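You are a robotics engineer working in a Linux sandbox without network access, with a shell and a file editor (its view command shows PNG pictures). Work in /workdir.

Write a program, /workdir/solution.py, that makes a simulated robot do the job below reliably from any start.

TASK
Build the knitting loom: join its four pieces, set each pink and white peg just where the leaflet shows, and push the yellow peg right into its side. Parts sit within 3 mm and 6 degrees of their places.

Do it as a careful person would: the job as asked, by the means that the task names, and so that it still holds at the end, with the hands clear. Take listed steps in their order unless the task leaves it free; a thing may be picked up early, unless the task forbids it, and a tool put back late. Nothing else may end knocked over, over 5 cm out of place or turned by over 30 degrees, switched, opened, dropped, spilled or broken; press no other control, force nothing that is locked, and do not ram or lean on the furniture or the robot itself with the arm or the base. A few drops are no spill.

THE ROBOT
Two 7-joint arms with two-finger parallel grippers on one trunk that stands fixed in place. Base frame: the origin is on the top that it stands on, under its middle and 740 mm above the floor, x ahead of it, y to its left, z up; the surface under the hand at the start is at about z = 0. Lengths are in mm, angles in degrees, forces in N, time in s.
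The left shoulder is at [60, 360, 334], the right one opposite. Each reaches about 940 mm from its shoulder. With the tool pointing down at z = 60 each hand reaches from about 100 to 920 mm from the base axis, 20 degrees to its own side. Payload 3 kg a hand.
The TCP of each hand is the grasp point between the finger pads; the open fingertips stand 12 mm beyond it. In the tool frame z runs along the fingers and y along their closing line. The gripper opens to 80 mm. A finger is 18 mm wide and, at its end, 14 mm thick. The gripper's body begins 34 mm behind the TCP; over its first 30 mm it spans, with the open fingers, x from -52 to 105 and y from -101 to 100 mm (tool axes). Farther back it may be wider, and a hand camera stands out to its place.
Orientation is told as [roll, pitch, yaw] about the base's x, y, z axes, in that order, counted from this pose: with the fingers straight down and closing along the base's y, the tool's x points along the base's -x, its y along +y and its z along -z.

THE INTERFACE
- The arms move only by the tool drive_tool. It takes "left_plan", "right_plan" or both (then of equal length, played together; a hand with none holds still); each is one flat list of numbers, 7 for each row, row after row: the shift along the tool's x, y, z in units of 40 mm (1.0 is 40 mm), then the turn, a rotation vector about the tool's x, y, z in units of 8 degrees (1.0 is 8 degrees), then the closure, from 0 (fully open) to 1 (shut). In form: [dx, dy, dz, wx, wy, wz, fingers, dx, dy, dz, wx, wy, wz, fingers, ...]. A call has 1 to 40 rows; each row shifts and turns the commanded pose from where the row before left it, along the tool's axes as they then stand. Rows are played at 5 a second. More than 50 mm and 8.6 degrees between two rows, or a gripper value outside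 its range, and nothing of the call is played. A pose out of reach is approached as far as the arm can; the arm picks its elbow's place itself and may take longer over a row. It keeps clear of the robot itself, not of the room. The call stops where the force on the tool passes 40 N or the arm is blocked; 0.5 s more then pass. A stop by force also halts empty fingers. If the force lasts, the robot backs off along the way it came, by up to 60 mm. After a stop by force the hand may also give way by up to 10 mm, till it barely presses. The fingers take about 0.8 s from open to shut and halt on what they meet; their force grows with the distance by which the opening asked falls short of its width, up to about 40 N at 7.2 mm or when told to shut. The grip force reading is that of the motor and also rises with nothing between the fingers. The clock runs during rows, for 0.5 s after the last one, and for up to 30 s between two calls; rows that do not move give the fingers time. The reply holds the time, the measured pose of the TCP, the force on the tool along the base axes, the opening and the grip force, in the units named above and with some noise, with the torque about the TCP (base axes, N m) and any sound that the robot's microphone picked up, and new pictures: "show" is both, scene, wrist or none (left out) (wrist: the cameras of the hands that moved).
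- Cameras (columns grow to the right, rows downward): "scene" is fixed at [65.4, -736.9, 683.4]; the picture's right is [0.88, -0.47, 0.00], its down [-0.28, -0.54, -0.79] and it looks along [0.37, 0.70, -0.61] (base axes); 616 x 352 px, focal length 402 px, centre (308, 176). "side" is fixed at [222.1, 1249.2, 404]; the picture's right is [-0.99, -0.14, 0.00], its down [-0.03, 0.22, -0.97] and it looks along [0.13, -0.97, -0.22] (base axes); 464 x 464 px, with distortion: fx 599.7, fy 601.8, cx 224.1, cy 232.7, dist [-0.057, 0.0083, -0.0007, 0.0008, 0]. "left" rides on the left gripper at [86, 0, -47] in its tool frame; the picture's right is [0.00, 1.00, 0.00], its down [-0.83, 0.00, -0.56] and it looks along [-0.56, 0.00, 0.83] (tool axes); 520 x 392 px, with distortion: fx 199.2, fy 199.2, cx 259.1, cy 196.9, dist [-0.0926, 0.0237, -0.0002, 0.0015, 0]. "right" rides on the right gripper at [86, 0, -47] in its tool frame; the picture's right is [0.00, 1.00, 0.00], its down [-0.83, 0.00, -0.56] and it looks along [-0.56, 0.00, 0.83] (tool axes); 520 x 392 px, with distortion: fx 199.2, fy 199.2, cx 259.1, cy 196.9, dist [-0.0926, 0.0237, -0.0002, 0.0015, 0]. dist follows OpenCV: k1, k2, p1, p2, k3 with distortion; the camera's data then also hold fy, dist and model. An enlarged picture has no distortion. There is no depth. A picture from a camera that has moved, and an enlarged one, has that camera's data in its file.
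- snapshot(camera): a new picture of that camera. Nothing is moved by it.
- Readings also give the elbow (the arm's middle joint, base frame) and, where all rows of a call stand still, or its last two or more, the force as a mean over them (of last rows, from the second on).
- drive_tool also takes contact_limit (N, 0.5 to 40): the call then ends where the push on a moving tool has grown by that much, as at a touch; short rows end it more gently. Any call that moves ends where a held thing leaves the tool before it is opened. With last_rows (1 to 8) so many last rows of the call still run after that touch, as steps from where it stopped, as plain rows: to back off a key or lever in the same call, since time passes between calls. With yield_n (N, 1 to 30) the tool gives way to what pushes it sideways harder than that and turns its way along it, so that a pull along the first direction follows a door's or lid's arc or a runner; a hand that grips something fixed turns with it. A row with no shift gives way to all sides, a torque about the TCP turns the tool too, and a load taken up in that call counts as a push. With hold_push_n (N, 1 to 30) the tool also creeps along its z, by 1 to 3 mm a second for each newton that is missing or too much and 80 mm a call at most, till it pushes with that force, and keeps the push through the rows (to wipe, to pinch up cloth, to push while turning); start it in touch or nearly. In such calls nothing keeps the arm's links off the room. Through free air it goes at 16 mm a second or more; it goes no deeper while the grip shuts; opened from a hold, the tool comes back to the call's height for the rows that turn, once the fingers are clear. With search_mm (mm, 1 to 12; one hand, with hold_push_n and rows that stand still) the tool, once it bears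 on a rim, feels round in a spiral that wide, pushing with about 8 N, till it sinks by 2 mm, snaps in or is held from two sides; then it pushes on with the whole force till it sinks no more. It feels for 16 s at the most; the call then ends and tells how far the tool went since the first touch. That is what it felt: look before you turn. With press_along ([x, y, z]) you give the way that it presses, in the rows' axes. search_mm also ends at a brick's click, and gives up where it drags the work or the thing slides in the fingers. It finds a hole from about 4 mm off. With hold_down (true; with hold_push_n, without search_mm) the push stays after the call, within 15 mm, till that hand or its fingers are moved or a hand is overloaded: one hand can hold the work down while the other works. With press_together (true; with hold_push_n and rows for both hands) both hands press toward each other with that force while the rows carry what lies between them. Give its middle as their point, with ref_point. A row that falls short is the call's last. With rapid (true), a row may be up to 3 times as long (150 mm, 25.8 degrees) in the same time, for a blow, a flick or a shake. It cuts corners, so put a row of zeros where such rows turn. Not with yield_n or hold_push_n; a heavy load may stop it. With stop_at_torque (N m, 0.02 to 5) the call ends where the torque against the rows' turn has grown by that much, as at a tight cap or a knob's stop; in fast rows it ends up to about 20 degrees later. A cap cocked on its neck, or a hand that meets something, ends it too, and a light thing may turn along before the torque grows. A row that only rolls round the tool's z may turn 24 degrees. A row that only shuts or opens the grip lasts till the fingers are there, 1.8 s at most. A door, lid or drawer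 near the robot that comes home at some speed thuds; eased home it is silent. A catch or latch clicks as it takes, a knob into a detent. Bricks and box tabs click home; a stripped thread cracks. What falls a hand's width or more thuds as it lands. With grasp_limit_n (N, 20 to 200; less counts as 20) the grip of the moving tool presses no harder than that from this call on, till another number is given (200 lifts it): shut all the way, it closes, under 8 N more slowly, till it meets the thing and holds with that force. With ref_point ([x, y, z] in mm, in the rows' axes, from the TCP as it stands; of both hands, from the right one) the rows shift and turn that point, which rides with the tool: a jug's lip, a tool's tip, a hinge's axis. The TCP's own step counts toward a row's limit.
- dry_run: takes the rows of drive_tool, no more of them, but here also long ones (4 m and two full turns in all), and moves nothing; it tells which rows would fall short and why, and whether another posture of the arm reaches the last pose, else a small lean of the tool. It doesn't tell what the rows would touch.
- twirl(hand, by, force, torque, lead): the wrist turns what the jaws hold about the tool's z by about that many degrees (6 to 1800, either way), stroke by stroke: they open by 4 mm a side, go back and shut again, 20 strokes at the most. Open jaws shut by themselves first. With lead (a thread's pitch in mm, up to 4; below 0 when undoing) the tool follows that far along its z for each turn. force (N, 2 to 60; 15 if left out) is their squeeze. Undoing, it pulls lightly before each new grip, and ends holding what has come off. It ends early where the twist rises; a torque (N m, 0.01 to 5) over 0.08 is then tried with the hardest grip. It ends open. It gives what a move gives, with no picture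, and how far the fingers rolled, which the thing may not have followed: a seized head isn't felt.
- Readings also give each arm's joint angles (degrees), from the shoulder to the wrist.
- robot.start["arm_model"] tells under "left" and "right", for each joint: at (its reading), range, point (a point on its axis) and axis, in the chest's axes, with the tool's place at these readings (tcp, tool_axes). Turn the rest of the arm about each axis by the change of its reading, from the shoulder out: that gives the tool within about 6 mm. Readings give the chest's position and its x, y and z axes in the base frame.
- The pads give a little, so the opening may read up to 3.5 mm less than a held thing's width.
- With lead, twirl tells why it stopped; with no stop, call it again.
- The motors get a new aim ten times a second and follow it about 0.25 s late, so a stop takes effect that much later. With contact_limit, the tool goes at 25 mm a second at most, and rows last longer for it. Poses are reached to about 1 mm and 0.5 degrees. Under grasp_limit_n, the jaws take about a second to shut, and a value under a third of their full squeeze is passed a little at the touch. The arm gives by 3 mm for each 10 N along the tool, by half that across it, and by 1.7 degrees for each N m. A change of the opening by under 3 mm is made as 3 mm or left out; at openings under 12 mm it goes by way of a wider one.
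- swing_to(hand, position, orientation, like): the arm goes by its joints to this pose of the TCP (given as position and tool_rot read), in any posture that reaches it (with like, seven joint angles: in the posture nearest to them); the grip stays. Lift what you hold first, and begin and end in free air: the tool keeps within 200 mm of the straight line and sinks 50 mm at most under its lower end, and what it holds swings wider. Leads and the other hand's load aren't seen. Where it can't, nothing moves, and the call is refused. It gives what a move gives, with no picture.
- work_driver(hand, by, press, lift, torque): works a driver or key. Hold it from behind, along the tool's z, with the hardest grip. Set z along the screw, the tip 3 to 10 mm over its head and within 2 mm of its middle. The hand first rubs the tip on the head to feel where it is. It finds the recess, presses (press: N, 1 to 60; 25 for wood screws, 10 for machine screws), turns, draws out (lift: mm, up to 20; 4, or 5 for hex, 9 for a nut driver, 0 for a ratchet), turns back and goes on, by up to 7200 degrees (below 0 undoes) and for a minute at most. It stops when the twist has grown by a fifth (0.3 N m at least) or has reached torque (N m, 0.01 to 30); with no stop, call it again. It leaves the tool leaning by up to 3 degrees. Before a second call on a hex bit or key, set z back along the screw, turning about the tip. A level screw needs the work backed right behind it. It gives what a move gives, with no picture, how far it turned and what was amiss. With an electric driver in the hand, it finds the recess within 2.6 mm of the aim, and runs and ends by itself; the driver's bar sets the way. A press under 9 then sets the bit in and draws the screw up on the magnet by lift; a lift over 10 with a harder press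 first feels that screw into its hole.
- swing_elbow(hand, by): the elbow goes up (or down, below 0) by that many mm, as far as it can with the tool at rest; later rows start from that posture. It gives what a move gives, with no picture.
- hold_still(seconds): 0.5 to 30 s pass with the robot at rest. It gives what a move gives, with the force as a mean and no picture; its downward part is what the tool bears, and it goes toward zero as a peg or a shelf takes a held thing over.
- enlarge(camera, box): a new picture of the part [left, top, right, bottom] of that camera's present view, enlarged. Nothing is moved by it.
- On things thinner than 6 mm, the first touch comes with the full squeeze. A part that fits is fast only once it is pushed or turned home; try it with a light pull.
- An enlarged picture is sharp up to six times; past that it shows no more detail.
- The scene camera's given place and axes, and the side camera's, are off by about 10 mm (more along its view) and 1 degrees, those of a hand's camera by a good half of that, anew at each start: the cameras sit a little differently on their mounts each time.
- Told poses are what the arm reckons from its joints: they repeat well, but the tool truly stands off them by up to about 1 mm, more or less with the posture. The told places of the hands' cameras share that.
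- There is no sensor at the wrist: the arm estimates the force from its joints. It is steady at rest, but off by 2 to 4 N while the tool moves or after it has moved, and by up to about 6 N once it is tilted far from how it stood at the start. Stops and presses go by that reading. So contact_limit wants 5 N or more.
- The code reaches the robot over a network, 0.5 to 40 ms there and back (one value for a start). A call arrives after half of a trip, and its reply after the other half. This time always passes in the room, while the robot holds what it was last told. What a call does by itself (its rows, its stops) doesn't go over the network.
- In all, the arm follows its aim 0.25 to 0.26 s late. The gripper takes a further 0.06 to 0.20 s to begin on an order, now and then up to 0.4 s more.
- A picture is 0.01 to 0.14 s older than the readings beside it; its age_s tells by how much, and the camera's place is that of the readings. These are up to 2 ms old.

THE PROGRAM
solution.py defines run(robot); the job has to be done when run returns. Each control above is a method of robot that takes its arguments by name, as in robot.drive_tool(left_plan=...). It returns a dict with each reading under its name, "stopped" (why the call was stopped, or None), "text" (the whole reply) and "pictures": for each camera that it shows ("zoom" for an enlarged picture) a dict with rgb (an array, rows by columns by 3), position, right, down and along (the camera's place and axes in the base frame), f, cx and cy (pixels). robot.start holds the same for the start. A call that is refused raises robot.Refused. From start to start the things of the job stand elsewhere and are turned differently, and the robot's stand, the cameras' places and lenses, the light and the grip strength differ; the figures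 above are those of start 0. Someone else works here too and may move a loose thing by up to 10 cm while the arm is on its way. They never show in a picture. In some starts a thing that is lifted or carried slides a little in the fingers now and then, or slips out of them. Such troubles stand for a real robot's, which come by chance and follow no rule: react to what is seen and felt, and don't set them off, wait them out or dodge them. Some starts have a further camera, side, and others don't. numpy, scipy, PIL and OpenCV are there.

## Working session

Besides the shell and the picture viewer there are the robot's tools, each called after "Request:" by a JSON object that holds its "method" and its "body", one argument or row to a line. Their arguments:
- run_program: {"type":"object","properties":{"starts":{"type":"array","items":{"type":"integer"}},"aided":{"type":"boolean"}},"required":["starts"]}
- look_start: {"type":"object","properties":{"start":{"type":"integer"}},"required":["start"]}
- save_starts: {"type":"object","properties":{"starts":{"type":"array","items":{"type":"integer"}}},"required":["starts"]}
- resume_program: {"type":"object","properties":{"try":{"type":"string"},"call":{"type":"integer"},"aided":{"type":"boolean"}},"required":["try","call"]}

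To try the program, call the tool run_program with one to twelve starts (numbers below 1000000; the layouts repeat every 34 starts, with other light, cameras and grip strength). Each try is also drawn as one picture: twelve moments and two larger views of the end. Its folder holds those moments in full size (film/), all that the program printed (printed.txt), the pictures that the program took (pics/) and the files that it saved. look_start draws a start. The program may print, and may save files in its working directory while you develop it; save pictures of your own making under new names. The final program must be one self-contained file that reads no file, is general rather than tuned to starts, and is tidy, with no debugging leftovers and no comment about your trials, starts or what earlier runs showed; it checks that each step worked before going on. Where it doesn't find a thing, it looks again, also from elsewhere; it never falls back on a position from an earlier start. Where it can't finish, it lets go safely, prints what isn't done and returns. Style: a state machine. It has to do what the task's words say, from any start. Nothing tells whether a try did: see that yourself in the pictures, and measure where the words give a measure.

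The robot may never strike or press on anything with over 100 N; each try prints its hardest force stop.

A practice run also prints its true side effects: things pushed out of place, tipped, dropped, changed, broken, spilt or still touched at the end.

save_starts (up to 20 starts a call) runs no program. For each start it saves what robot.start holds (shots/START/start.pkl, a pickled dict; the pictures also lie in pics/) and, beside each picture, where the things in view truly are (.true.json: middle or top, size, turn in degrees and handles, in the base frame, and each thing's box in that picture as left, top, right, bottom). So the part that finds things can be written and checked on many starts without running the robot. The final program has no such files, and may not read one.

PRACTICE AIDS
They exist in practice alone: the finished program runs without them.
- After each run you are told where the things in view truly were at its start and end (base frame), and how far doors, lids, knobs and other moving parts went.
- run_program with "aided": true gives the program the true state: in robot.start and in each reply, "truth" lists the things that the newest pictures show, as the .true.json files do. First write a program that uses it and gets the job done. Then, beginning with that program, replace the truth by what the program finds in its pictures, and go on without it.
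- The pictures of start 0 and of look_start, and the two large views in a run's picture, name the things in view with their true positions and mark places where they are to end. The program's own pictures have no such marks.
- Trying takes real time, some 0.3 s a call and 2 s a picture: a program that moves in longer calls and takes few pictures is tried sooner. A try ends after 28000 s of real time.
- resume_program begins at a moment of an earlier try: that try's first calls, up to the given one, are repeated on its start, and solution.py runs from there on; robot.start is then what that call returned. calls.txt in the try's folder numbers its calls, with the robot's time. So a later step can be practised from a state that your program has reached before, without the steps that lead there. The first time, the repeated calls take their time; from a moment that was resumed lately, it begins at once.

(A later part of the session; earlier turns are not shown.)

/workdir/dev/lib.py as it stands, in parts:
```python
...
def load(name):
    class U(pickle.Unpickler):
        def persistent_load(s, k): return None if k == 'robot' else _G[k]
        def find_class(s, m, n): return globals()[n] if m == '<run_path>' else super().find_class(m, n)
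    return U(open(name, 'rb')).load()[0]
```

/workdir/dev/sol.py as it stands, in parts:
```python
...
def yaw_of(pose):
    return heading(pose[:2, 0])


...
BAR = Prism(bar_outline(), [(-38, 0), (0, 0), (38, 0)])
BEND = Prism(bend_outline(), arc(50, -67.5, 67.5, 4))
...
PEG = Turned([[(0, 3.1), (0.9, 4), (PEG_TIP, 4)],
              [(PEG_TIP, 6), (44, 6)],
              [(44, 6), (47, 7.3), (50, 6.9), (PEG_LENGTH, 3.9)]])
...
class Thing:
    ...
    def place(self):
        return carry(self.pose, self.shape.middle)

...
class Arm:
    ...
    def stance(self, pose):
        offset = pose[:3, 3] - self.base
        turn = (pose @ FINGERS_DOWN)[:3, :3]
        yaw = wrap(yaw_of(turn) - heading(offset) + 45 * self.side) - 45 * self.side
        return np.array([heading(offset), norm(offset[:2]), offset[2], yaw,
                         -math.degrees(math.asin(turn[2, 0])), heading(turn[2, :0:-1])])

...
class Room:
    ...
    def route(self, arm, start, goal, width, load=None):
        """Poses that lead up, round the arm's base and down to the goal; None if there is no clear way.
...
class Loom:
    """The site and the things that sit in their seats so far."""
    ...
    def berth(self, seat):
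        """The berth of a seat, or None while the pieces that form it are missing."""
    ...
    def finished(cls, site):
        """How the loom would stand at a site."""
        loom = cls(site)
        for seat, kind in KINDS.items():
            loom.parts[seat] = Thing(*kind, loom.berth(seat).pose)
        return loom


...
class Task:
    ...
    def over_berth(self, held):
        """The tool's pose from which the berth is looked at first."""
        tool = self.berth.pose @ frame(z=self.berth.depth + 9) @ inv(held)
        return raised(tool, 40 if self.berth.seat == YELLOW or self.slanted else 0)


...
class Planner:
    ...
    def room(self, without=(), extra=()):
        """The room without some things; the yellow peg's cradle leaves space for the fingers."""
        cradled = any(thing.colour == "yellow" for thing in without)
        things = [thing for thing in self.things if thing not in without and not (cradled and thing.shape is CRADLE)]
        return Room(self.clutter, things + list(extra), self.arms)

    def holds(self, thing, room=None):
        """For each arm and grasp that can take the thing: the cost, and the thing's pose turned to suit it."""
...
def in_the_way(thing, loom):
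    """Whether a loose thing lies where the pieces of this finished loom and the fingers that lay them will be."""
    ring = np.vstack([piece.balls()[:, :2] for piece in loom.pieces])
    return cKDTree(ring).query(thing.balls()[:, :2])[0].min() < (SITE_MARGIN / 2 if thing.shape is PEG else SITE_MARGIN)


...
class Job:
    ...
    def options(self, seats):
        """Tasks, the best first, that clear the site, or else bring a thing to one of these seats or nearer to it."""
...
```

```bash
cd /workdir && sed -n 280,530p src/70_job.py; cat dev/tail.py dev/lib.py dev/sum.py dev/edit.py dev/build.sh
```

```text
            error = self.measure()
            if task.berth.seat not in BENDS or abs(yaw_of(error)) < 0.2:
                break
            joint = task.thing.pose @ frame(*task.berth.mouths[0])
            self.nudge(joint @ frame(yaw=-yaw_of(error)) @ inv(joint) @ task.thing.pose)
        for _ in range(3):
            self.push(error[2, 3] + (2.5 if task.berth.seat == YELLOW else 1.2))
            error = self.measure()
            if error[2, 3] < 1.5:
                return State.RELEASE
        raise Trouble(f"the {task.thing.name} did not go home")

    def release(self):
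        """Opens the fingers and rises; a thing that clings to a pad is first freed by rocking the hand."""
        task, arm = self.task, self.task.arm
        play = (task.grasp.opening - arm.width) / 2
        held, self.held, level = self.held, None, arm.pose
        for rock in (8, -8, 12, -12):
            arm.grip(task.grasp.opening)
            view = arm.look(carry(arm.pose @ held, task.thing.shape.bounds))
            task.thing.pose = view.tool @ held
            fit = fit_shape(task.thing.shape, [task.thing.colour], task.thing.pose, [view], (2, 5, 2, 2, 2, 2), play + 1,
                            neighbours(task.thing, self.loom.parts.values()), view.tool)
            if abs(view.tool[:3, 1] @ (carry(fit.pose, task.thing.shape.middle) - task.thing.place)) < play - 2:
                break
            arm.try_move(level @ frame(pitch=rock), level, contact_limit=2 * TOUCH)
        arm.move(raised(level, 72), step=20)
        return State.CHECK

    def check(self):
        """Looks whether the thing is where it should be; one that is only nearly seated will be gripped again."""
        task, berth = self.task, self.task.berth
        view = task.arm.look(np.vstack([task.thing.bounds] + [host.bounds for host in berth.hosts]))
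        if berth.hosts:
            self.locate(self.loom.pieces, view, 7)
            self.locate(berth.hosts, view, 2)
        self.refit(task.thing, view, 6, berth)
        if berth.hosts and not self.loom.engaged(berth, task.thing):
            raise Trouble(f"the {task.thing.name} is not in its seat")
        if berth.seat and (not berth.hosts or self.loom.misfit(berth.seat, task.thing) < SEATED):
            self.loom.take(berth.seat, task.thing)
            self.loom.settle()
        if len(self.loom.parts) > self.most_seated:
            self.most_seated, self.setbacks = len(self.loom.parts), 0
        self.side_hole_sought &= berth.seat != "purple bar"
        return State.CHOOSE

    # -------- ending

    def inspect(self):
        """Looks at the finished loom from all round until each part has been seen in its seat."""
        doubts = {seat: [] for seat in KINDS}
        for turn in (-55, 125, -145, 35):
            view = doubts and self.view_from(raised(self.loom.site, 20)[:3, 3], yaw_of(self.loom.site) + turn,
                                             np.vstack([thing.bounds for thing in self.loom.parts.values()]))
            if view:
                self.locate(self.loom.pieces, view, 7)
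                for piece in self.loom.pieces:
                    self.locate([piece], view, 2)
                for seat in list(doubts):
                    self.examine(seat, view, doubts)
        if any(not poses for poses in doubts.values()):
            raise Trouble(f"not seen in their seats: {', '.join(doubts)}")
        for seat in set(doubts) - set(PIECES):
            self.loom.parts.pop(seat).pose = doubts[seat][0]
        return State.CHOOSE if len(self.loom.parts) < len(KINDS) else State.PARK

    def examine(self, seat, view, doubts):
        """Lifts the doubt about a part that is seen in its seat, or notes where else it is seen."""
        thing = self.loom.parts[seat]
        fit = self.fit_resting(thing, view, 4, self.loom.berth(seat))
        if fit.quality > 0.55 and self.loom.misfit(seat, replace(thing, pose=fit.pose)) < SEATED:
            del doubts[seat]
        elif fit.quality > 0.55:
            doubts[seat].append(fit.pose)

    def recover(self):
        """Puts down what a hand still holds, and starts afresh from new pictures."""
        task, self.task = self.task, None
        if task:
            self.failures[task.arm, task.grasp, task.berth.seat] += 1
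            self.put_back(task)
        return State.SURVEY if self.setbacks < MOST_SETBACKS else State.PARK

    def put_back(self, task):
        arm = task.arm
        if self.held is not None and arm.width > 5:
            if task.berth.depth and apart(task.thing.pose, task.berth.pose) < 30:
                arm.try_move(shifted(arm.pose, 25 * task.berth.pose[:3, 2]), step=5)
            goal = task.origin @ inv(self.held)
            way = self.planner.room([task.thing]).route(arm, arm.pose, raised(goal, 30), arm.width,
                                                        (task.thing.shape, self.held))
            if not way or arm.try_move(*way):
                goal = raised(arm.pose, -carry(arm.pose @ self.held, task.thing.shape.bounds)[:, 2].min())
            arm.try_move(goal, step=4, contact_limit=TOUCH)
        self.held = None
        arm.grip(task.grasp.opening)
        arm.try_move(raised(arm.pose, 72), step=20)

    def park(self):
        self.clear_away(*self.rig.arms)
        return State.END

    # -------- what the states share: moving

    def travel(self, arm, goal, load=None):
        self.make_room(arm, goal)
        way = self.planner.room([load] if load else []).route(arm, arm.pose, goal, arm.width,
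                                                              load and (load.shape, self.held))
        if not way:
            raise Trouble(f"the {arm.name} hand has no clear way")
        arm.move(*way)

    def can_travel(self, arm, goal):
        self.make_room(arm, goal)
        way = self.planner.room().route(arm, arm.pose, goal, arm.width)
        return bool(way) and arm.can_follow(way)

    def make_room(self, arm, *goals):
        """Parks the other arm, farther round if this one has to work near its shoulder."""
        other = arm.other
        self.clear_away(other)
        if other.parked == other.PARKING and any(apart(goal, frame(*other.base)) < 280 for goal in goals):
            other.perch(other.FAR_PARKING)

    def clear_away(self, *arms):
        """Takes arms up, in from the wall and out to their own sides."""
        arms = [arm for arm in arms if not arm.parked]
        for arm in arms:
            bearing, _, z, *turns = arm.stance(arm.pose)
            high = arm.pose_at([bearing, 400, 380, *turns])
            way = self.clutter and self.planner.room().route(arm, arm.pose, high, arm.width)
            arm.try_move(*(way or [raised(arm.pose, max(0, 380 - z)), high]))
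        for arm in arms[::-1]:
            arm.perch(arm.PARKING)

    def tool_for(self, pose):
        """The tool's pose that brings the held thing to this pose."""
        return self.task.arm.drift @ pose @ inv(self.held)

    def nudge(self, pose):
        """Moves the held thing toward a pose; a small step is cut short, as sticking joints tend to overshoot it."""
        arm = self.task.arm
        step = untwist(inv(arm.pose) @ self.tool_for(pose))
        arm.move(arm.pose @ twist(step - np.clip(0.4 * step, -0.4, 0.4)), step=3)

    def push(self, distance):
        """Moves the held thing along its berth, gently, and stops at a touch."""
        arm = self.task.arm
        arm.try_move(shifted(arm.pose, -distance * self.task.berth.pose[:3, 2]), step=1.5, contact_limit=TOUCH)
        self.check_grip()

    def line_up(self, target):
        """Steers the held thing to a pose in its berth's frame; gives the height that it has then."""
        berth = self.task.berth
        for tries_left in range(4, -1, -1):
            pose = self.measure()
            miss = carry(pose, berth.mouths) - carry(target, berth.mouths)
            near = np.abs(miss[:, :2]).max() < (0.5 if self.task.thing.shape is PEG else 0.3)
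            if not tries_left or (near and np.abs(miss[:, 2]).max() < 1.2):
                return pose[2, 3]
            self.nudge(berth.pose @ target)

    def check_grip(self):
        least, most = (8, 15) if self.task.thing.shape is PEG else (26, 35)
        if not least < self.task.arm.width < most:
            raise Trouble(f"the {self.task.thing.name} is not in the grip")

    # -------- what the states share: seeing

    def view_from(self, point, bearing, bounds):
        """A picture of a point and what is round it from about this bearing; None if no hand can get there."""
        choices = vantages(self.planner.room(), self.rig.arms, point, bearing)
        for _, arm, tool in sorted(choices, key=lambda choice: choice[0] + 30 * bool(choice[1].parked))[:6]:
            if self.can_travel(arm, tool):
                self.travel(arm, tool)
                return arm.look(bounds)
        return None

    def fit_resting(self, thing, view, reach, berth=None):
        """Fits a thing that rests on the table or in a rack, or a peg that sits in a berth."""
        guess, slack, axes = thing.pose, ON_TABLE, np.eye(4)
        if thing.shape is not PEG:
            guess = levelled(thing.pose)
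        elif berth and berth.hosts:
            guess, slack, axes = berth.pose, (1, 1, 4, 1, 1, 0.1), berth.pose
        elif thing.upright:
            slack = (*ON_TABLE[:5], 0.1)
        others = [other for other in neighbours(thing, self.things) if other.shape is not CRADLE]
        return fit_shape(thing.shape, [thing.colour], guess, [view], slack, reach, others, axes)

    def refit(self, thing, view, reach, berth=None):
        """Finds a thing that is not held where it should be, give or take `reach`."""
        fit = self.fit_resting(thing, view, reach, berth)
        if fit.quality < 0.55:
            raise Trouble(f"the {thing.name} is not where it was")
        thing.pose = fit.pose if thing.shape is PEG else levelled(fit.pose)
        return thing.pose

    def locate(self, pieces, view, reach):
        """Finds some of the loom's pieces, as one body."""
        group = Group([replace(piece, pose=levelled(piece.pose)) for piece in pieces])
        others = [thing for thing in self.things if thing not in pieces
                  and any(neighbours(piece, [thing]) for piece in pieces)]
        slack = (reach, reach, 0.7, 0.4, 0.4, reach / 2)
        fit = fit_shape(group, {piece.colour for piece in pieces}, np.eye(4), [view], slack, reach, others)
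        if fit.quality < 0.4:
            raise Trouble("the loom is not where it was")
        for piece, level in zip(pieces, group.things):
            piece.pose = fit.pose @ level.pose
        self.loom.settle()

    def locate_load(self, view, slipped=False):
        """Finds the held thing in the fingers.  Its pose at gripping stays the guess unless it has clearly slipped."""
        thing = self.task.thing
        slack, reach = (SLIPPED, 7) if slipped else (IN_HAND, 2)
        fit = fit_shape(thing.shape, [thing.colour], view.tool @ self.gripped, [view], slack, reach,
                        neighbours(replace(thing, pose=view.tool @ self.held), self.loom.parts.values()), view.tool)
        if fit.quality < 0.45:
            if slipped:
                raise Trouble(f"the {thing.name} is not seen in the hand")
            return self.locate_load(view, slipped=True)
        thing.pose, self.held = fit.pose, inv(view.tool) @ fit.pose
        if np.abs(carry(self.held, thing.shape.bounds) - carry(self.gripped, thing.shape.bounds)).max() > 2.5:
            self.gripped = self.held

    def close_look(self):
        task, arm = self.task, self.task.arm
        eye = carry(arm.pose, MOUNT[:3, 3])
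        mouth = min(carry(task.berth.pose @ frame(z=task.berth.depth), task.berth.mouths),
                    key=lambda mouth: norm(mouth - eye))
        load = carry(arm.pose @ self.held, PEG.bounds) if task.thing.shape is PEG else cube(mouth + [0, 0, 12], 12)
        return arm.look(np.vstack([cube(mouth, 24), load]))

    def measure(self):
        """Takes a close picture and gives the held thing's pose in its berth's frame."""
        view = self.close_look()
        self.locate_load(view)
        if not self.task.slanted:
            self.locate(self.task.berth.hosts, view, 2.5)
        return inv(self.task.berth.pose) @ self.task.thing.pose


def run(robot):
    Job(robot).run()
import pickle, os, time, io, traceback
np.set_printoptions(precision=2, suppress=True, linewidth=200)
class DEV: calls = 0; state = ''; log = None; job = None; n = 0; t0 = time.time()
def say(*a):
    DEV.log.write(' '.join(str(round(float(x), 2)) if isinstance(x, float) else str(x) for x in a) + '\n'); DEV.log.flush()
_G = {k: v for k, v in globals().items() if isinstance(v, (type, Prism, Turned))}
for _n in ('BAR_GRASPS', 'BEND_GRASPS', 'UPRIGHT_GRASPS', 'LYING_GRASPS', 'CRADLE_GRASPS'):
    for _k, _g in enumerate(globals()[_n]): _G[f'{_n}{_k}'] = _g
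_ID = {id(v): k for k, v in _G.items()}
def dev_dump(job, name):
    class P(pickle.Pickler):
        def persistent_id(s, o): return 'robot' if o is job.rig.robot else _ID.get(id(o))
    keep = job.rig.readings; job.rig.readings = {k: v for k, v in keep.items() if k != 'pictures'}
    P(open(name, 'wb')).dump((job, DEV.calls, DEV.state)); job.rig.readings = keep
def dev_load(name, robot):
    class U(pickle.Unpickler):
        def persistent_load(s, k): return robot if k == 'robot' else _G[k]
    return U(open(name, 'rb')).load()
_call = Rig.call
def call(self, control, **a):
    DEV.calls += 1
    r = _call(self, control, **a)
    if r.get('stopped') or r.get('sound'): say('    !', DEV.calls, control, r.get('stopped'), r.get('sound') or '', [r.get(h + '_wrist_force') for h in ('right', 'left')])
    if control == 'dry_run' and 'every' not in r['text']: say('    dry', r['text'][:200])
    return r
Rig.call = call
_fit = fit_shape
def fit_shape(shape, colours, guess, views, slack, reach, others=(), axes=np.eye(4)):
    f = _fit(shape, colours, guess, views, slack, reach, others, axes)
    if len(views) == 1 and DEV.state != 'survey':
        v = views[0]; sc = 1.5
        if not hasattr(v, 'im'): v.im = cv2.resize(v.rgb[..., ::-1], None, fx=sc, fy=sc, interpolation=cv2.INTER_CUBIC); v.nm = f'd{DEV.calls:04d}_{DEV.state}.jpg'
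        c = visible_contour(v, shape, f.pose, others)
        for u in v.project(carry(f.pose, c.points)): cv2.circle(v.im, tuple(int(x) for x in np.clip(((u+.5)*sc-.5)*16, -1e6, 1e6)), 14, (0, 0, 255), -1, cv2.LINE_AA, 4)
        for m in f.matches:
            for u, e in zip(m.pixels, m.misses(f.pose)):
                if abs(e) < .9: cv2.circle(v.im, tuple(int(x) for x in ((u+.5)*sc-.5)*16), 16, (0, 255, 0), -1, cv2.LINE_AA, 4)
        cv2.imwrite(v.nm, v.im)
        mid = carry(guess, shape.middle); d = axes[:3, :3].T @ (carry(f.pose, shape.middle) - mid)
        say('      fit', DEV.calls, type(shape).__name__[0], '+'.join(sorted(colours)), 'r', reach, 'q', f.quality, 'n', sum(m.sought for m in f.matches), d, axes[:3, :3].T @ untwist(f.pose @ inv(guess))[3:])
    return f
_measure = Job.measure
def measure(self):
    p = _measure(self); say('    meas', untwist(p), 'F', self.task.arm.force, 'w', self.task.arm.width); return p
Job.measure = measure
def _wrap(name):
    f = getattr(Job, name)
    def g(self):
        DEV.state = name
        if name in ('choose', 'fetch', 'recover', 'inspect', 'carry'): dev_dump(self, f'st{DEV.calls:04d}_{name}.pkl')
        say(name.upper(), 'call', DEV.calls, 'clock', self.rig.readings['clock'], 'real', round(time.time() - DEV.t0))
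        try: r = f(self)
        except Trouble as t: say('  TROUBLE', t); print('call', DEV.calls, end=' '); raise
        t = self.task
        if name == 'choose' and t:
            st = t.arm.stance
            say('  task', t.thing.name, t.origin[:3, 3].round(), '->', t.berth.seat or 'spot', t.berth.pose[:3, 3].round(), t.arm.name, 'cost', t.cost, 'pick', st(t.pick).round(), 'put', st(t.berth.pose @ t.grasp.pose).round())
        if name == 'plan_site': say('  site', self.loom.site[:2, 3], yaw_of(self.loom.site))
        if name == 'survey':
            say('  found', dict(Counter(x.colour + ('' if x.shape is PEG else '_f') for x in self.things)), 'lying', sum(x.shape is PEG and not x.upright for x in self.things) - 1, 'seated', len(self.loom.parts))
        if name == 'aim' and t.berth.seat == 'teal bar':
            a, b = map(open_socket, t.berth.hosts, BENDS); say('  gap error', norm(a - b) - 125.0, [wrap(yaw_of(h.pose) - yaw_of(t.berth.pose) - k) for h, k in zip(t.berth.hosts, (0, 180))])
        return r
    setattr(Job, name, g)
for _s in State:
    if _s is not State.END: _wrap(_s.name.lower())
_take = Loom.take
def take(self, seat, thing):
    if DEV.state == 'check' and seat != 'purple bar': say('  seated', seat, 'misfit', self.misfit(seat, thing), carry(inv(self.berth(seat).pose), thing.pose[:3, 3]))
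    _take(self, seat, thing)
Loom.take = take
_try = Arm.try_move
def try_move(self, *p, **k):
    if DEV.state == 'release' and k.get('contact_limit'): say('  rock')
    return _try(self, *p, **k)
Arm.try_move = try_move
_shc = side_hole_contrast
def side_hole_contrast(v, p):
    c = _shc(v, p); say('  side hole contrast', c); return c
MOST_SETBACKS = 2
def run(robot):
    DEV.log = open('log.txt', 'w')
    if 'arm_model' in robot.start and robot.start['clock'] == 0: job = Job(robot)
    else:
        job, DEV.calls, state = dev_load(open('/workdir/dev/resume.txt').read().strip(), robot)
        job.rig.readings.update(robot.start)
        first = getattr(Job, state); sv = Job.survey
        def once(self): Job.survey = sv; return first(self)
        Job.survey = once
    try: job.run()
    except Exception: say(traceback.format_exc()); raise
    print('tasks', job.tasks_begun, 'setbacks', sum(1 for l in open('log.txt') if 'TROUBLE' in l), 'calls', DEV.calls, 'clock', job.rig.readings['clock'], 'real', round(time.time() - DEV.t0))
import sys, json, glob, os
from PIL import Image
exec(open('/workdir/dev/sol.py').read()); exec(open('/workdir/dev/tail.py').read())
DEV.log = sys.stdout; DEV.state = 'survey'
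def pic(path):
    d = json.load(open(path[:-4] + '.json')); d['rgb'] = np.array(Image.open(path).convert('RGB')); return d
def load(name):
    class U(pickle.Unpickler):
        def persistent_load(s, k): return None if k == 'robot' else _G[k]
        def find_class(s, m, n): return globals()[n] if m == '<run_path>' else super().find_class(m, n)
    return U(open(name, 'rb')).load()[0]
"""dev/sum.py RUNPREFIX: short summary of each log"""
import sys, glob, re
for d in sorted(glob.glob(f'/workdir/runs/{sys.argv[1]}*')):
    L = open(d + '/log.txt').read().splitlines(); print('==', d.split('/')[-1])
    cur = ''; aims = 0
    for l in L:
        if l.startswith('  task'):
            w = l.split(); m = re.search(r'task (\w+ \w+) \[(.*?)\] -> (.*?) \[.*?\] (\w+) cost (\S+) pick \[(.*?)\] put \[(.*?)\]', l)
            if cur: print(cur)
            cur = f"{call:>4} {m[1] if m[3]=='spot' else m[3]}{'>spot' if m[3]=='spot' else ''} {m[4][0]} c{float(m[5]):.1f} L{float(m[6].split()[4]):.0f}/{float(m[7].split()[4]):.0f} "
        elif l.startswith('CHOOSE'): call = l.split()[2]
        elif l.startswith('ENTER'): cur += 'e'
        elif l.startswith('  gap'): cur += f"(gap {l.split()[2]})"
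        elif l.startswith('  seated'): cur += ' ok ' + l.split('misfit')[1].split()[0]
        elif l.startswith('  TROUBLE') or l.startswith('  rock'): cur += f'\n   !! {last} {l.strip()}'
        elif l.startswith('    !') and 'changed by as much' not in l: cur += '\n   !! ' + l.strip()[:110]
        elif l.startswith('  found') or l.startswith('  site'): cur += '\n   ' + l.strip()
        elif l.startswith('    dry'): cur += 'd'
        elif l.startswith('INSPECT') or l.startswith('PARK') or 'Error' in l: cur += '\n' + l
        if re.match('[A-Z_]+ call', l): last = ' '.join(l.split()[:3])
    print(cur)
def sub(f, a, b, n=1):
    f = '/workdir/src/' + f if '/' not in f else f
    s = open(f).read(); assert s.count(a) >= 1, (f, a); assert s.count(a) == 1 or n != 1, ('ambiguous', f, a); open(f, 'w').write(s.replace(a, b, n))
#!/bin/bash
cd /workdir; python3 - "$@" <<'P'
import glob,sys
parts=[open(f).read().strip('\n') for f in sorted(glob.glob('src/*.py'))]
open('dev/sol.py','w').write('\n\n\n'.join(parts)+'\n')
open('solution.py','w').write('\n\n\n'.join(parts+[open(f).read().strip('\n') for f in sys.argv[1:]])+'\n')
P
```

```bash
cd /workdir && python3 dev/sum.py 030; ls runs/030_start4 | grep -v '^d0' | grep -v '^st' ; grep -n -B8 -A2 TROUBLE runs/030_start4/log.txt | cut -c1-170
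```

```text
== 030_start11

   found {'teal_f': 3, 'wood_f': 3, 'purple_f': 1, 'pink': 7, 'white': 7, 'yellow': 1} lying 1 seated 0
   site [390. 210.] -60.0
  56 purple bar r c2.2 L-0/-0 
  75 right bend l c0.2 L-0/-0 e ok 0.89
 103 teal bend>spot l c1.2 L-0/-0 
 120 left bend r c0.4 L-0/0 e ok 1.56
 154 teal bar r c0.1 L-0/-1 (gap -1.1)e ok 1.1
 179 pink peg 6 l c1.6 L45/-43 e ok 1.01
 204 pink peg 5 l c0.3 L0/-0 e ok 0.71
 230 pink peg 2 l c0.6 L-1/-0 e ok 0.26
 255 pink peg 4 l c0.6 L-1/-0 eee ok 0.58
 298 pink peg 3 l c0.6 L-0/0 e ok 0.49
 322 pink peg 1 r c0.7 L1/-0 e ok 0.42
 347 pink peg 7 r c0.6 L0/-0 e ok 0.88
 370 white peg 1 r c0.3 L0/-0 e ok 0.25
 391 white peg 5 r c0.3 L-0/-0 e ok 0.4
 418 white peg 4 r c1.4 L-0/-0 e
 441 white peg 4 r c1.1 L-0/-0  ok 2.37
 457 white peg 3 r c0.6 L-0/-0 
   !! FETCH call 458 TROUBLE the white peg is not where it was
   found {'wood_f': 3, 'teal_f': 3, 'purple_f': 1, 'pink': 7, 'white': 7, 'yellow': 1} lying 0 seated 14
 517 white peg 7 r c0.6 L-0/-0 
   !! FETCH call 519 TROUBLE the white peg is not where it was
PARK call 527 clock 619.5 real 711
== 030_start25

   found {'teal_f': 3, 'purple_f': 1, 'wood_f': 3, 'pink': 7, 'white': 7, 'yellow': 1} lying 2 seated 0
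   site [390. 240.] -30.0
  56 purple bar l c0.2 L-0/-0 
  79 right bend l c0.7 L-0/-0 e ok 0.45
 110 left bend r c0.5 L-0/0 e ok 0.59
 143 teal bar r c0.3 L-0/0 (gap 0.6)e ok 1.3
 168 pink peg 5 r c0.3 L0/-0 e ok 0.32
 193 pink peg 4 l c0.5 L0/-0 e ok 0.84
 221 pink peg 3 l c0.7 L-0/0 e ok 0.46
 245 pink peg 2 l c0.7 L-0/-0 e ok 0.44
 272 pink peg 7 r c0.6 L-0/0 e ok 0.51
 298 pink peg 6 r c0.7 L-0/0 e ok 0.74
 321 pink peg 1 r c0.6 L-0/-0 e ok 0.38
 343 white peg 7 r c3.6 L45/-43 e
   !! SEAT call 362 TROUBLE the white peg is not seen in the hand
   found {'wood_f': 3, 'purple_f': 1, 'teal_f': 3, 'pink': 7, 'white': 7, 'yellow': 1} lying 2 seated 11
 422 white peg 7 r c0.3 L0/-0 e ok 0.9
 451 white peg 2 r c2.7 L45/-43 ee ok 0.39
 497 white peg 3 r c0.3 L0/0 e ok 0.6
 522 white peg 1 r c0.7 L-0/0 e ok 0.4
 543 white peg 4 r c1.6 L1/0 e ok 0.84
 567 white peg 5 r c3.0 L15/15 e
   !! SEAT call 585 TROUBLE the loom is not where it was
   found {'wood_f': 3, 'teal_f': 3, 'purple_f': 1, 'pink': 7, 'white': 7, 'yellow': 1} lying 1 seated 16
 645 white peg 5 r c3.9 L-16/-15 e ok 1.79
   !! CHOOSE call 671 TROUBLE found no way to set the white peg 6
   found {'wood_f': 3, 'purple_f': 1, 'teal_f': 3, 'pink': 7, 'white': 7, 'yellow': 1} lying 1 seated 17
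   !! CHOOSE call 722 TROUBLE found no way to set the white peg 6
PARK call 722 clock 832.0 real 957
== 030_start4

   found {'teal_f': 3, 'wood_f': 3, 'purple_f': 1, 'pink': 7, 'white': 7, 'yellow': 1} lying 0 seated 0
   site [405.  75.] -75.0
  56 purple bar r c1.3 L15/15 
   !! FETCH call 57 TROUBLE the purple bar is not where it was
   found {'purple_f': 1, 'teal_f': 3, 'wood_f': 3, 'pink': 7, 'white': 7, 'yellow': 1} lying 0 seated 0
   site [405.  75.] -75.0
 116 purple bar r c2.0 L15/15 
 136 left bend r c0.2 L-0/-0 e ok 1.66
 166 right bend l c0.2 L-0/0 e ok 0.41
 190 teal bar r c0.1 L-0/-0 (gap 1.15)e ok 1.56
 219 pink peg 7 r c0.6 L-0/0 e ok 0.69
 244 pink peg 1 r c0.6 L0/0 e ok 0.57
 271 pink peg 3 r c0.7 L-0/0 e ok 0.34
 297 pink peg 5 r c0.6 L-0/0 e ok 0.56
 320 pink peg 6 l c0.7 L0/-0 
   !! FETCH call 323 TROUBLE the pink peg is not where it was
   found {'wood_f': 3, 'teal_f': 3, 'purple_f': 1, 'pink': 7, 'white': 7, 'yellow': 1} lying 0 seated 8
 382 pink peg 2 l c0.7 L-0/-0 e ok 0.36
 406 pink peg 4 l c0.6 L-0/-0 e ok 0.29
 429 pink peg 6 l c2.8 L-15/-15 e ok 0.44
 457 white peg 4 r c0.3 L-0/0 e ok 0.71
 483 white peg 1 r c0.3 L0/0 e ok 0.73
 510 white peg 5 r c0.6 L0/0 e ok 1.8
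 535 white peg 3 r c0.6 L0/-0 e ok 0.7
 558 white peg 7 r c0.6 L0/0 e ok 0.81
 581 white peg 2 r c0.7 L0/0 e ok 1.16
 605 white peg 6 r c0.8 L0/-0 e ok 0.36
 632 yellow peg r c3.9 L1/-1 e ok 1.45
INSPECT call 656 clock 789.5 real 874
 668 pink peg 5 r c1.0 L-0/-0 
   !! CHECK call 682 TROUBLE the pink peg is not where it was
   found {'wood_f': 3, 'teal_f': 3, 'purple_f': 1, 'pink': 7, 'white': 7, 'yellow': 1} lying 0 seated 19
INSPECT call 736 clock 864.7 real 958
PARK call 739 clock 891.1 real 968
== 030_start9

   found {'teal_f': 3, 'purple_f': 1, 'wood_f': 3, 'pink': 7, 'white': 7, 'yellow': 1} lying 0 seated 0
   site [300. 165.] 45.0
   !! CHOOSE call 57 TROUBLE found no way to set the purple bar
   found {'teal_f': 3, 'purple_f': 1, 'wood_f': 3, 'pink': 7, 'white': 7, 'yellow': 1} lying 0 seated 0
   site [315. 165.] 60.0
   !! CHOOSE call 108 TROUBLE found no way to set the purple bar
PARK call 108 clock 119.2 real 207
calls.txt
film
film.png
log.txt
pics
printed.txt
solution.py
6-  side hole contrast 0.0
7-CHOOSE call 56 clock 68.7 real 111
8-PLAN_SITE call 56 clock 68.7 real 111
9-  site [405.  75.] -75.0
10-CHOOSE call 56 clock 68.7 real 125
11-  task purple bar [ 187. -615.    0.] -> purple bar [357.  62.   0.] right cost 1.29 pick [-64. 285.  16.  13.  15.   0.] put [ 55. 516.  16.  50.  15.   0.]
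12-FETCH call 57 clock 68.7 real 129
13-      fit 60 P purple r 6 q 0.09 n 234 [-1.86  1.18 -0.45] [ 0.18  0.12 -1.89]
14:  TROUBLE the purple bar is not where it was
15-RECOVER call 60 clock 84.9 real 133
16-SURVEY call 62 clock 87.0 real 134
--
303-      fit 320 G teal r 2 q 0.91 n 250 [-0.08  0.34 -1.09] [-0.04 -0.02 -0.06]
304-      fit 320 T pink r 6 q 0.99 n 88 [ 0.4  -0.09 -0.33] [-0.08  0.31 -0.  ]
305-  seated pink peg 5 misfit 0.56 [-0.16  0.23 -0.33]
306-CHOOSE call 320 clock 381.8 real 465
307-  task pink peg [ 288. -181.   11.] -> pink peg 6 [429. 162.   7.] left cost 0.65 pick [-67. 587.  45.   6.   0.  -0.] put [-28. 419.  41. -31.  -0.   0.]
308-FETCH call 323 clock 391.1 real 471
309-      fit 326 T pink r 6 q 1.0 n 85 [-0.43  0.61 -0.06] [-0.09 -0.09 -0.  ]
310-      fit 329 T pink r 3 q 0.54 n 106 [-0.36  0.65 -0.7 ] [ 0.12 -0.01 -0.  ]
311:  TROUBLE the pink peg is not where it was
312-RECOVER call 329 clock 403.0 real 479
313-SURVEY call 331 clock 405.1 real 481
--
765-      fit 679 G teal r 2.5 q 0.72 n 94 [-0.04 -0.02 -0.84] [ 0.2  -0.08 -0.01]
766-    meas [-5.39 -3.27 -0.03 -0.41  0.78 -0.16] F [ 1.5 -2.   5.1] w 11.3
767-RELEASE call 679 clock 824.8 real 901
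768-      fit 681 T pink r 7.35 q 0.89 n 106 [ 0.19 -0.18 -1.22] [-0.6 -0.4  0. ]
769-CHECK call 682 clock 827.5 real 904
770-      fit 683 G purple+teal r 7 q 0.59 n 324 [ 0.1  -1.28 -0.  ] [ 0.41 -0.07  0.07]
771-      fit 683 G teal r 2 q 0.69 n 190 [-0.09  0.7  -0.4 ] [ 0.02 -0.18 -0.13]
772-      fit 683 T pink r 6 q 0.54 n 72 [-1.14 -2.99 -4.28] [ 0.24 -0.19  0.  ]
773:  TROUBLE the pink peg is not where it was
774-RECOVER call 683 clock 827.5 real 905
775-SURVEY call 685 clock 829.7 real 906
```

View /workdir/runs/030_start4/film.png

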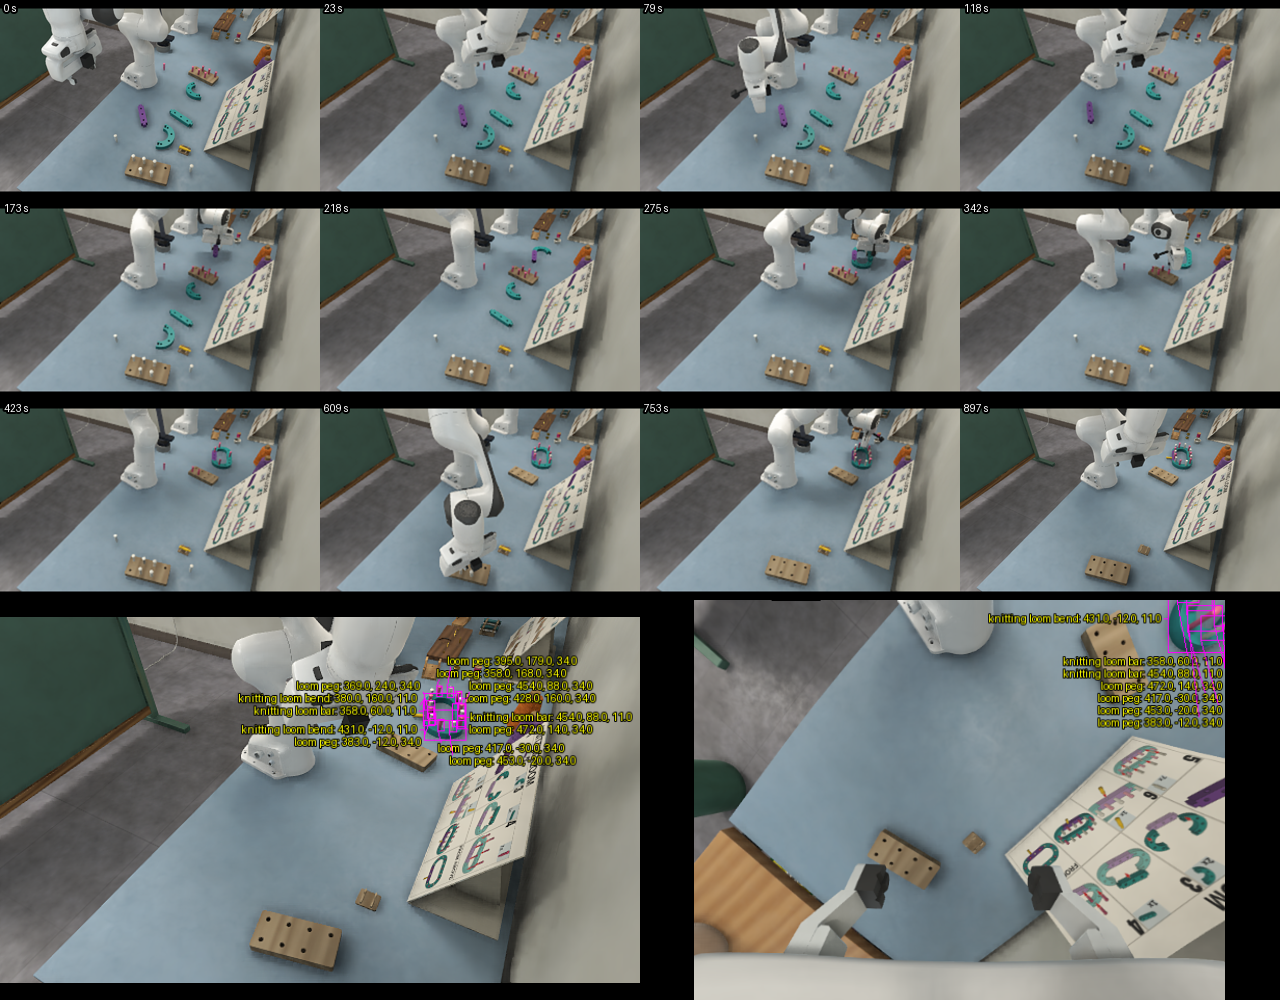

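```bash
cd /workdir && grep -n -B6 -A0 TROUBLE runs/030_start11/log.txt runs/030_start25/log.txt | cut -c1-190 | cut -d/ -f2-; cat dev/mont.py; python3 dev/mont.py /tmp/m.jpg 3 0.55 runs/030_start4/d0329_fetch.jpg runs/030_start11/d046[0-9]_fetch.jpg runs/030_start11/d052[0-9]_fetch.jpg runs/030_start25/d0365* runs/030_start25/d0588* runs/030_start4/d0683*
```

```text
030_start11/log.txt-546-  seated white peg 4 misfit 2.37 [ 1.4   0.83 -1.85]
030_start11/log.txt-547-CHOOSE call 457 clock 539.8 real 623
030_start11/log.txt-548-  task white peg [ 312. -608.   11.] -> white peg 3 [460. 129.   7.] right cost 0.6 pick [-45. 354.  45.  31.  -0.  -1.] put [ 51. 632.  41.  25.  -0.   0.]
030_start11/log.txt-549-FETCH call 458 clock 539.8 real 626
030_start11/log.txt-550-      fit 461 T white r 6 q 1.0 n 89 [-0.68  0.07 -0.26] [ 0.61 -0.14 -0.  ]
030_start11/log.txt-551-      fit 464 T white r 3 q 0.52 n 99 [ 0.12  0.18 -0.59] [-0.24  0.09  0.  ]
030_start11/log.txt:552:  TROUBLE the white peg is not where it was
--
030_start11/log.txt-555-  found {'wood_f': 3, 'teal_f': 3, 'purple_f': 1, 'pink': 7, 'white': 7, 'yellow': 1} lying 0 seated 14
030_start11/log.txt-556-CHOOSE call 517 clock 586.5 real 693
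030_start11/log.txt-557-  task white peg [ 312. -608.   11.] -> white peg 7 [312. 255.   8.] right cost 0.6 pick [-45. 354.  45.  25.  -0.  -0.] put [ 68. 664.  42.  23.  -0.   0.]
030_start11/log.txt-558-FETCH call 519 clock 609.9 real 705
030_start11/log.txt-559-      fit 522 T white r 6 q 1.0 n 88 [-0.89  0.06 -0.38] [ 0.01 -0.07 -0.  ]
030_start11/log.txt-560-      fit 525 T white r 3 q 0.52 n 106 [-0.04  0.37 -0.61] [-0.05  0.13  0.  ]
030_start11/log.txt:561:  TROUBLE the white peg is not where it was
--
030_start25/log.txt-418-    meas [-2.83 -0.28  2.99 -0.13 -1.15  0.13] F [-0.9 -0.7 -3.3] w 10.7
030_start25/log.txt-419-SEAT call 362 clock 429.3 real 514
030_start25/log.txt-420-      fit 363 T white r 2 q 0.57 n 42 [-0.07  0.22 -0.17] [ 1.01 -0.19 -0.82]
030_start25/log.txt-421-    meas [-2.81 -0.66  3.16 -1.43 -1.33  0.06] F [-0.9 -0.7 -3.3] w 10.7
030_start25/log.txt-422-      fit 365 T white r 2 q 0.21 n 29 [-0.17  0.83 -0.02] [ 0.17  0.17 -0.16]
030_start25/log.txt-423-      fit 365 T white r 7 q 0.27 n 51 [ 0.32  1.72 -2.77] [-1.46 -1.24  1.51]
030_start25/log.txt:424:  TROUBLE the white peg is not seen in the hand
--
030_start25/log.txt-647-SEAT call 585 clock 701.2 real 799
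030_start25/log.txt-648-      fit 586 T white r 2 q 0.95 n 43 [-0.08  0.02 -0.  ] [-0.29  0.15 -0.04]
030_start25/log.txt-649-      fit 586 G teal r 2.5 q 0.48 n 27 [-0.2   0.11 -0.21] [-0.07 -0.01 -0.08]
030_start25/log.txt-650-    meas [-0.13  0.16  5.64 -0.02 -0.15 -0.01] F [-1.   2.3 -0.2] w 11.2
030_start25/log.txt-651-      fit 588 T white r 2 q 0.95 n 43 [ 0.11  0.02 -0.14] [-0.25 -0.02 -0.07]
030_start25/log.txt-652-      fit 588 G teal r 2.5 q 0.33 n 27 [0.04 0.07 0.  ] [-0.   -0.01  0.19]
030_start25/log.txt:653:  TROUBLE the loom is not where it was
--
030_start25/log.txt-690-CHECK call 670 clock 798.5 real 904
030_start25/log.txt-691-      fit 671 G purple+teal r 7 q 0.68 n 373 [ 2.03 -1.4  -0.71] [0.39 0.35 0.12]
030_start25/log.txt-692-      fit 671 G teal r 2 q 0.74 n 186 [-1.35  0.77 -0.74] [ 0.32 -0.02 -0.05]
030_start25/log.txt-693-      fit 671 T white r 6 q 0.91 n 85 [-0.04 -1.28 -1.24] [0.05 0.29 0.  ]
030_start25/log.txt-694-  seated white peg 5 misfit 1.79 [ 0.78  1.01 -1.24]
030_start25/log.txt-695-CHOOSE call 671 clock 798.5 real 905
030_start25/log.txt:696:  TROUBLE found no way to set the white peg 6
030_start25/log.txt-697-RECOVER call 671 clock 798.5 real 905
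030_start25/log.txt-698-SURVEY call 671 clock 798.5 real 905
030_start25/log.txt-699-  found {'wood_f': 3, 'purple_f': 1, 'teal_f': 3, 'pink': 7, 'white': 7, 'yellow': 1} lying 1 seated 17
030_start25/log.txt-700-CHOOSE call 722 clock 832.0 real 957
030_start25/log.txt:701:  TROUBLE found no way to set the white peg 6
import sys,cv2,numpy as np
out,nc,sc=sys.argv[1],int(sys.argv[2]),float(sys.argv[3])
ims=[cv2.imread(f) for f in sys.argv[4:]]
ims=[cv2.resize(i,None,fx=sc,fy=sc,interpolation=cv2.INTER_CUBIC if sc>1 else cv2.INTER_AREA) for i in ims]
H=max(i.shape[0] for i in ims);W=max(i.shape[1] for i in ims)
M=np.zeros((H*((len(ims)+nc-1)//nc),W*nc,3),np.uint8)
for k,i in enumerate(ims):
    M[k//nc*H:k//nc*H+i.shape[0],k%nc*W:k%nc*W+i.shape[1]]=i
    cv2.putText(M,sys.argv[4+k].split('/')[-1][:-4],(k%nc*W+3,k//nc*H+12),0,0.4,(0,255,255),1)
cv2.imwrite(out,M)
```

View /tmp/m.jpg

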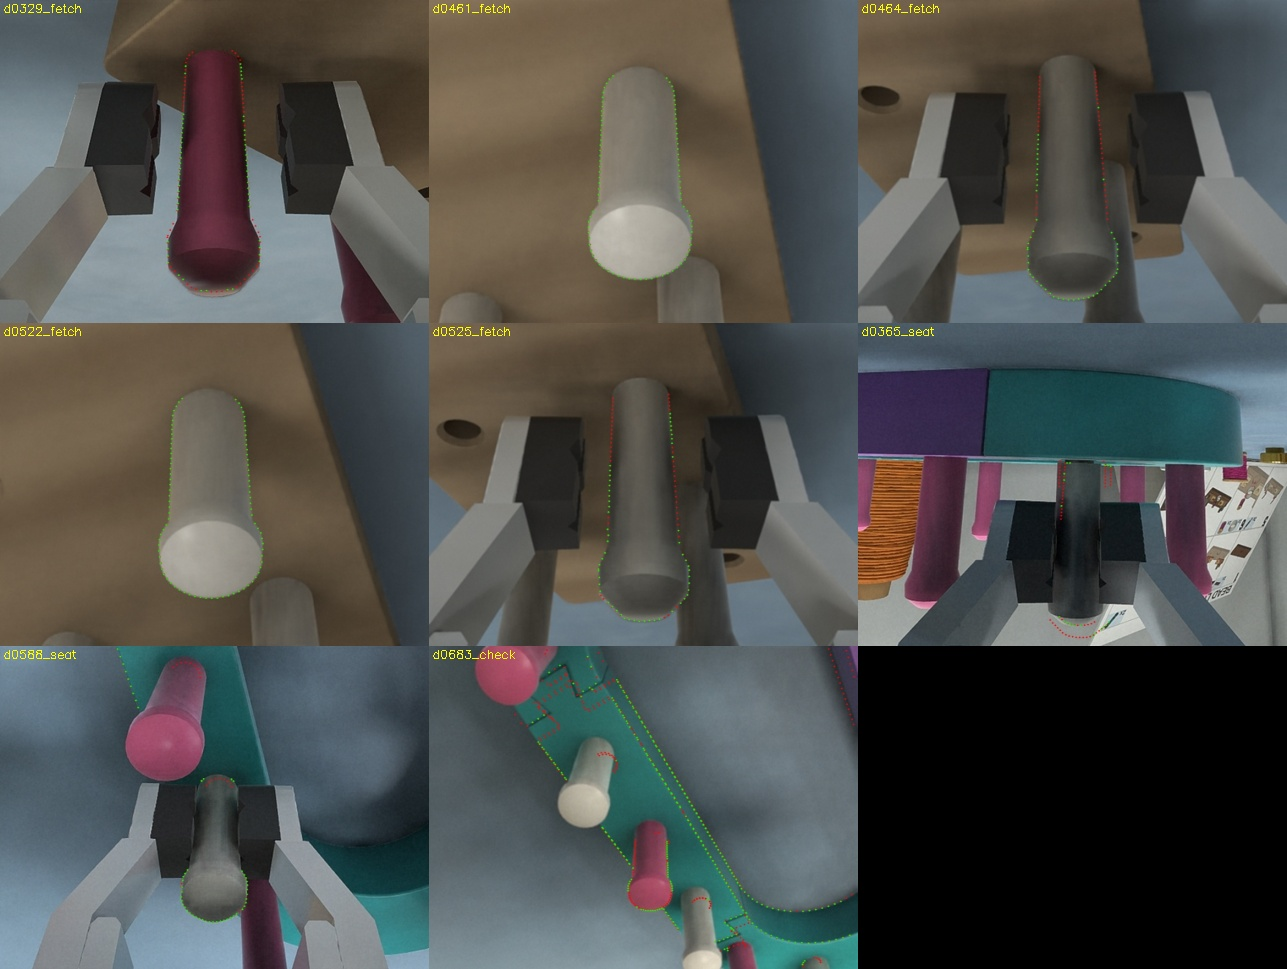

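```bash
cd /workdir && ls runs/030_start9/*.pkl runs/030_start25/*choose.pkl | tr '\n' ' ' | cut -c1-1500; cat > dev/z1.py <<'E'
exec(open('/workdir/dev/lib.py').read())
job = load('/workdir/runs/030_start9/st0057_choose.pkl')
for t in job.things: print(t.name if t.shape in (PEG,BAR,BEND) else 'wood', t.place.round(), round(yaw_of(t.pose)), t.upright)
print(job.loom.site, job.clutter.wall)
pl = job.planner
model = Loom.finished(job.loom.site)
for t in job.things:
    if t.shape in (BAR,BEND,PEG): 
        h = pl.holds(t); print(t.name, t.place.round(), in_the_way(t, model), Counter(a.name for a,g in h), min([c for c,_ in h.values()], default=None))
ops = list(job.options(['purple bar']))
print(len(ops))
for task in ops[:12]:
    arm, held = task.arm, inv(task.grasp.pose)
    there = pl.room().route(arm, arm.pose, task.over_pick, task.grasp.opening)
    onward = pl.room([task.thing]).route(arm, task.pick, task.over_berth(held), task.grasp.opening, (task.thing.shape, held))
    print(task.thing.name, task.berth.seat, task.arm.name, task.cost, arm.stance(task.pick).round(), bool(there), bool(onward))
E
python3 dev/z1.py
```

```text
runs/030_start25/st0053_choose.pkl runs/030_start25/st0056_choose.pkl runs/030_start25/st0076_choose.pkl runs/030_start25/st0079_choose.pkl runs/030_start25/st0110_choose.pkl runs/030_start25/st0143_choose.pkl runs/030_start25/st0168_choose.pkl runs/030_start25/st0193_choose.pkl runs/030_start25/st0221_choose.pkl runs/030_start25/st0245_choose.pkl runs/030_start25/st0272_choose.pkl runs/030_start25/st0298_choose.pkl runs/030_start25/st0321_choose.pkl runs/030_start25/st0343_choose.pkl runs/030_start25/st0422_choose.pkl runs/030_start25/st0451_choose.pkl runs/030_start25/st0497_choose.pkl runs/030_start25/st0522_choose.pkl runs/030_start25/st0543_choose.pkl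 runs/030_start25/st0567_choose.pkl runs/030_start25/st0645_choose.pkl runs/030_start25/st0671_choose.pkl runs/030_start25/st0722_choose.pkl runs/030_start9/st0053_choose.pkl runs/030_start9/st0057_choose.pkl runs/030_start9/st0057_recover.pkl runs/030_start9/st0108_choose.pkl runs/030_start9/st0108_recover.pkl 
teal bar [ 219. -401.   11.] 123 True
purple bar [ 213. -253.   11.] 132 True
teal bend [ 415. -513.   11.] -90 True
teal bend [ 361. -270.   11.] -101 True
wood [ 310. -746.   12.] -2 True
wood [350. -83.  12.] 157 True
pink peg [419. -89.  37.] 158 True
pink peg [280. -77.  37.] 159 True
pink peg [378. -72.  37.] 160 True
pink peg [320. -95.  37.] 158 True
pink peg [338. -54.  37.] 160 True
pink peg [  66. -183.   27.] 3 True
pink peg [ 361. -112.   37.] 158 True
white peg [ 333. -725.   37.] -4 True
white peg [ 245. -722.   37.] -5 True
white peg [ 440. -702.   27.] 5 True
white peg [ 107. -684.   27.] 3 True
white peg [ 236. -639.   27.] -1 True
white peg [ 288. -768.   37.] -1 True
white peg [ 331. -769.   36.] 4 True
yellow peg [ 384. -622.   17.] -167 False
wood [ 382. -622.    8.] -170 True
[[  0.71  -0.71   0.   300.  ]
 [  0.71   0.71   0.   165.  ]
 [ -0.     0.     1.     0.  ]
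 [  0.     0.     0.     1.  ]] [  1.    -0.   729.73]
teal bar [ 219. -401.   11.] False Counter({'right': 1}) 6.236817109656827
purple bar [ 213. -253.   11.] False Counter() None
teal bend [ 415. -513.   11.] False Counter({'right': 45}) 0.08377861015451735
teal bend [ 361. -270.   11.] False Counter({'left': 66, 'right': 34}) 0.13788283205352195
pink peg [419. -89.  37.] False Counter({'right': 5, 'left': 5}) 0.3045113192173919
pink peg [280. -77.  37.] False Counter({'right': 5, 'left': 5}) 0.33394727239105165
pink peg [378. -72.  37.] False Counter({'right': 4, 'left': 4}) 0.31866414005494337
pink peg [320. -95.  37.] False Counter({'right': 4, 'left': 4}) 0.3271566105491277
pink peg [338. -54.  37.] False Counter({'right': 5, 'left': 5}) 0.3196194102473356
pink peg [  66. -183.   27.] False Counter({'left': 2, 'right': 1}) 0.04387927732830349
pink peg [ 361. -112.   37.] False Counter({'right': 5, 'left': 5}) 0.3201008451979436
white peg [ 333. -725.   37.] False Counter({'right': 5}) 0.3478829096295022
white peg [ 245. -722.   37.] False Counter({'right': 5}) 0.267371129151891
white peg [ 440. -702.   27.] False Counter({'right': 5}) 0.006128588854449504
white peg [ 107. -684.   27.] False Counter({'right': 5}) 0.19477896481393395
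white peg [ 236. -639.   27.] False Counter({'right': 5}) 0.008171151455549364
white peg [ 288. -768.   37.] False Counter({'right': 5}) 0.29632786337517814
white peg [ 331. -769.   36.] False Counter({'right': 5}) 0.34233972517841654
yellow peg [ 384. -622.   17.] False Counter({'right': 1}) 0.04846199274855877
0
```

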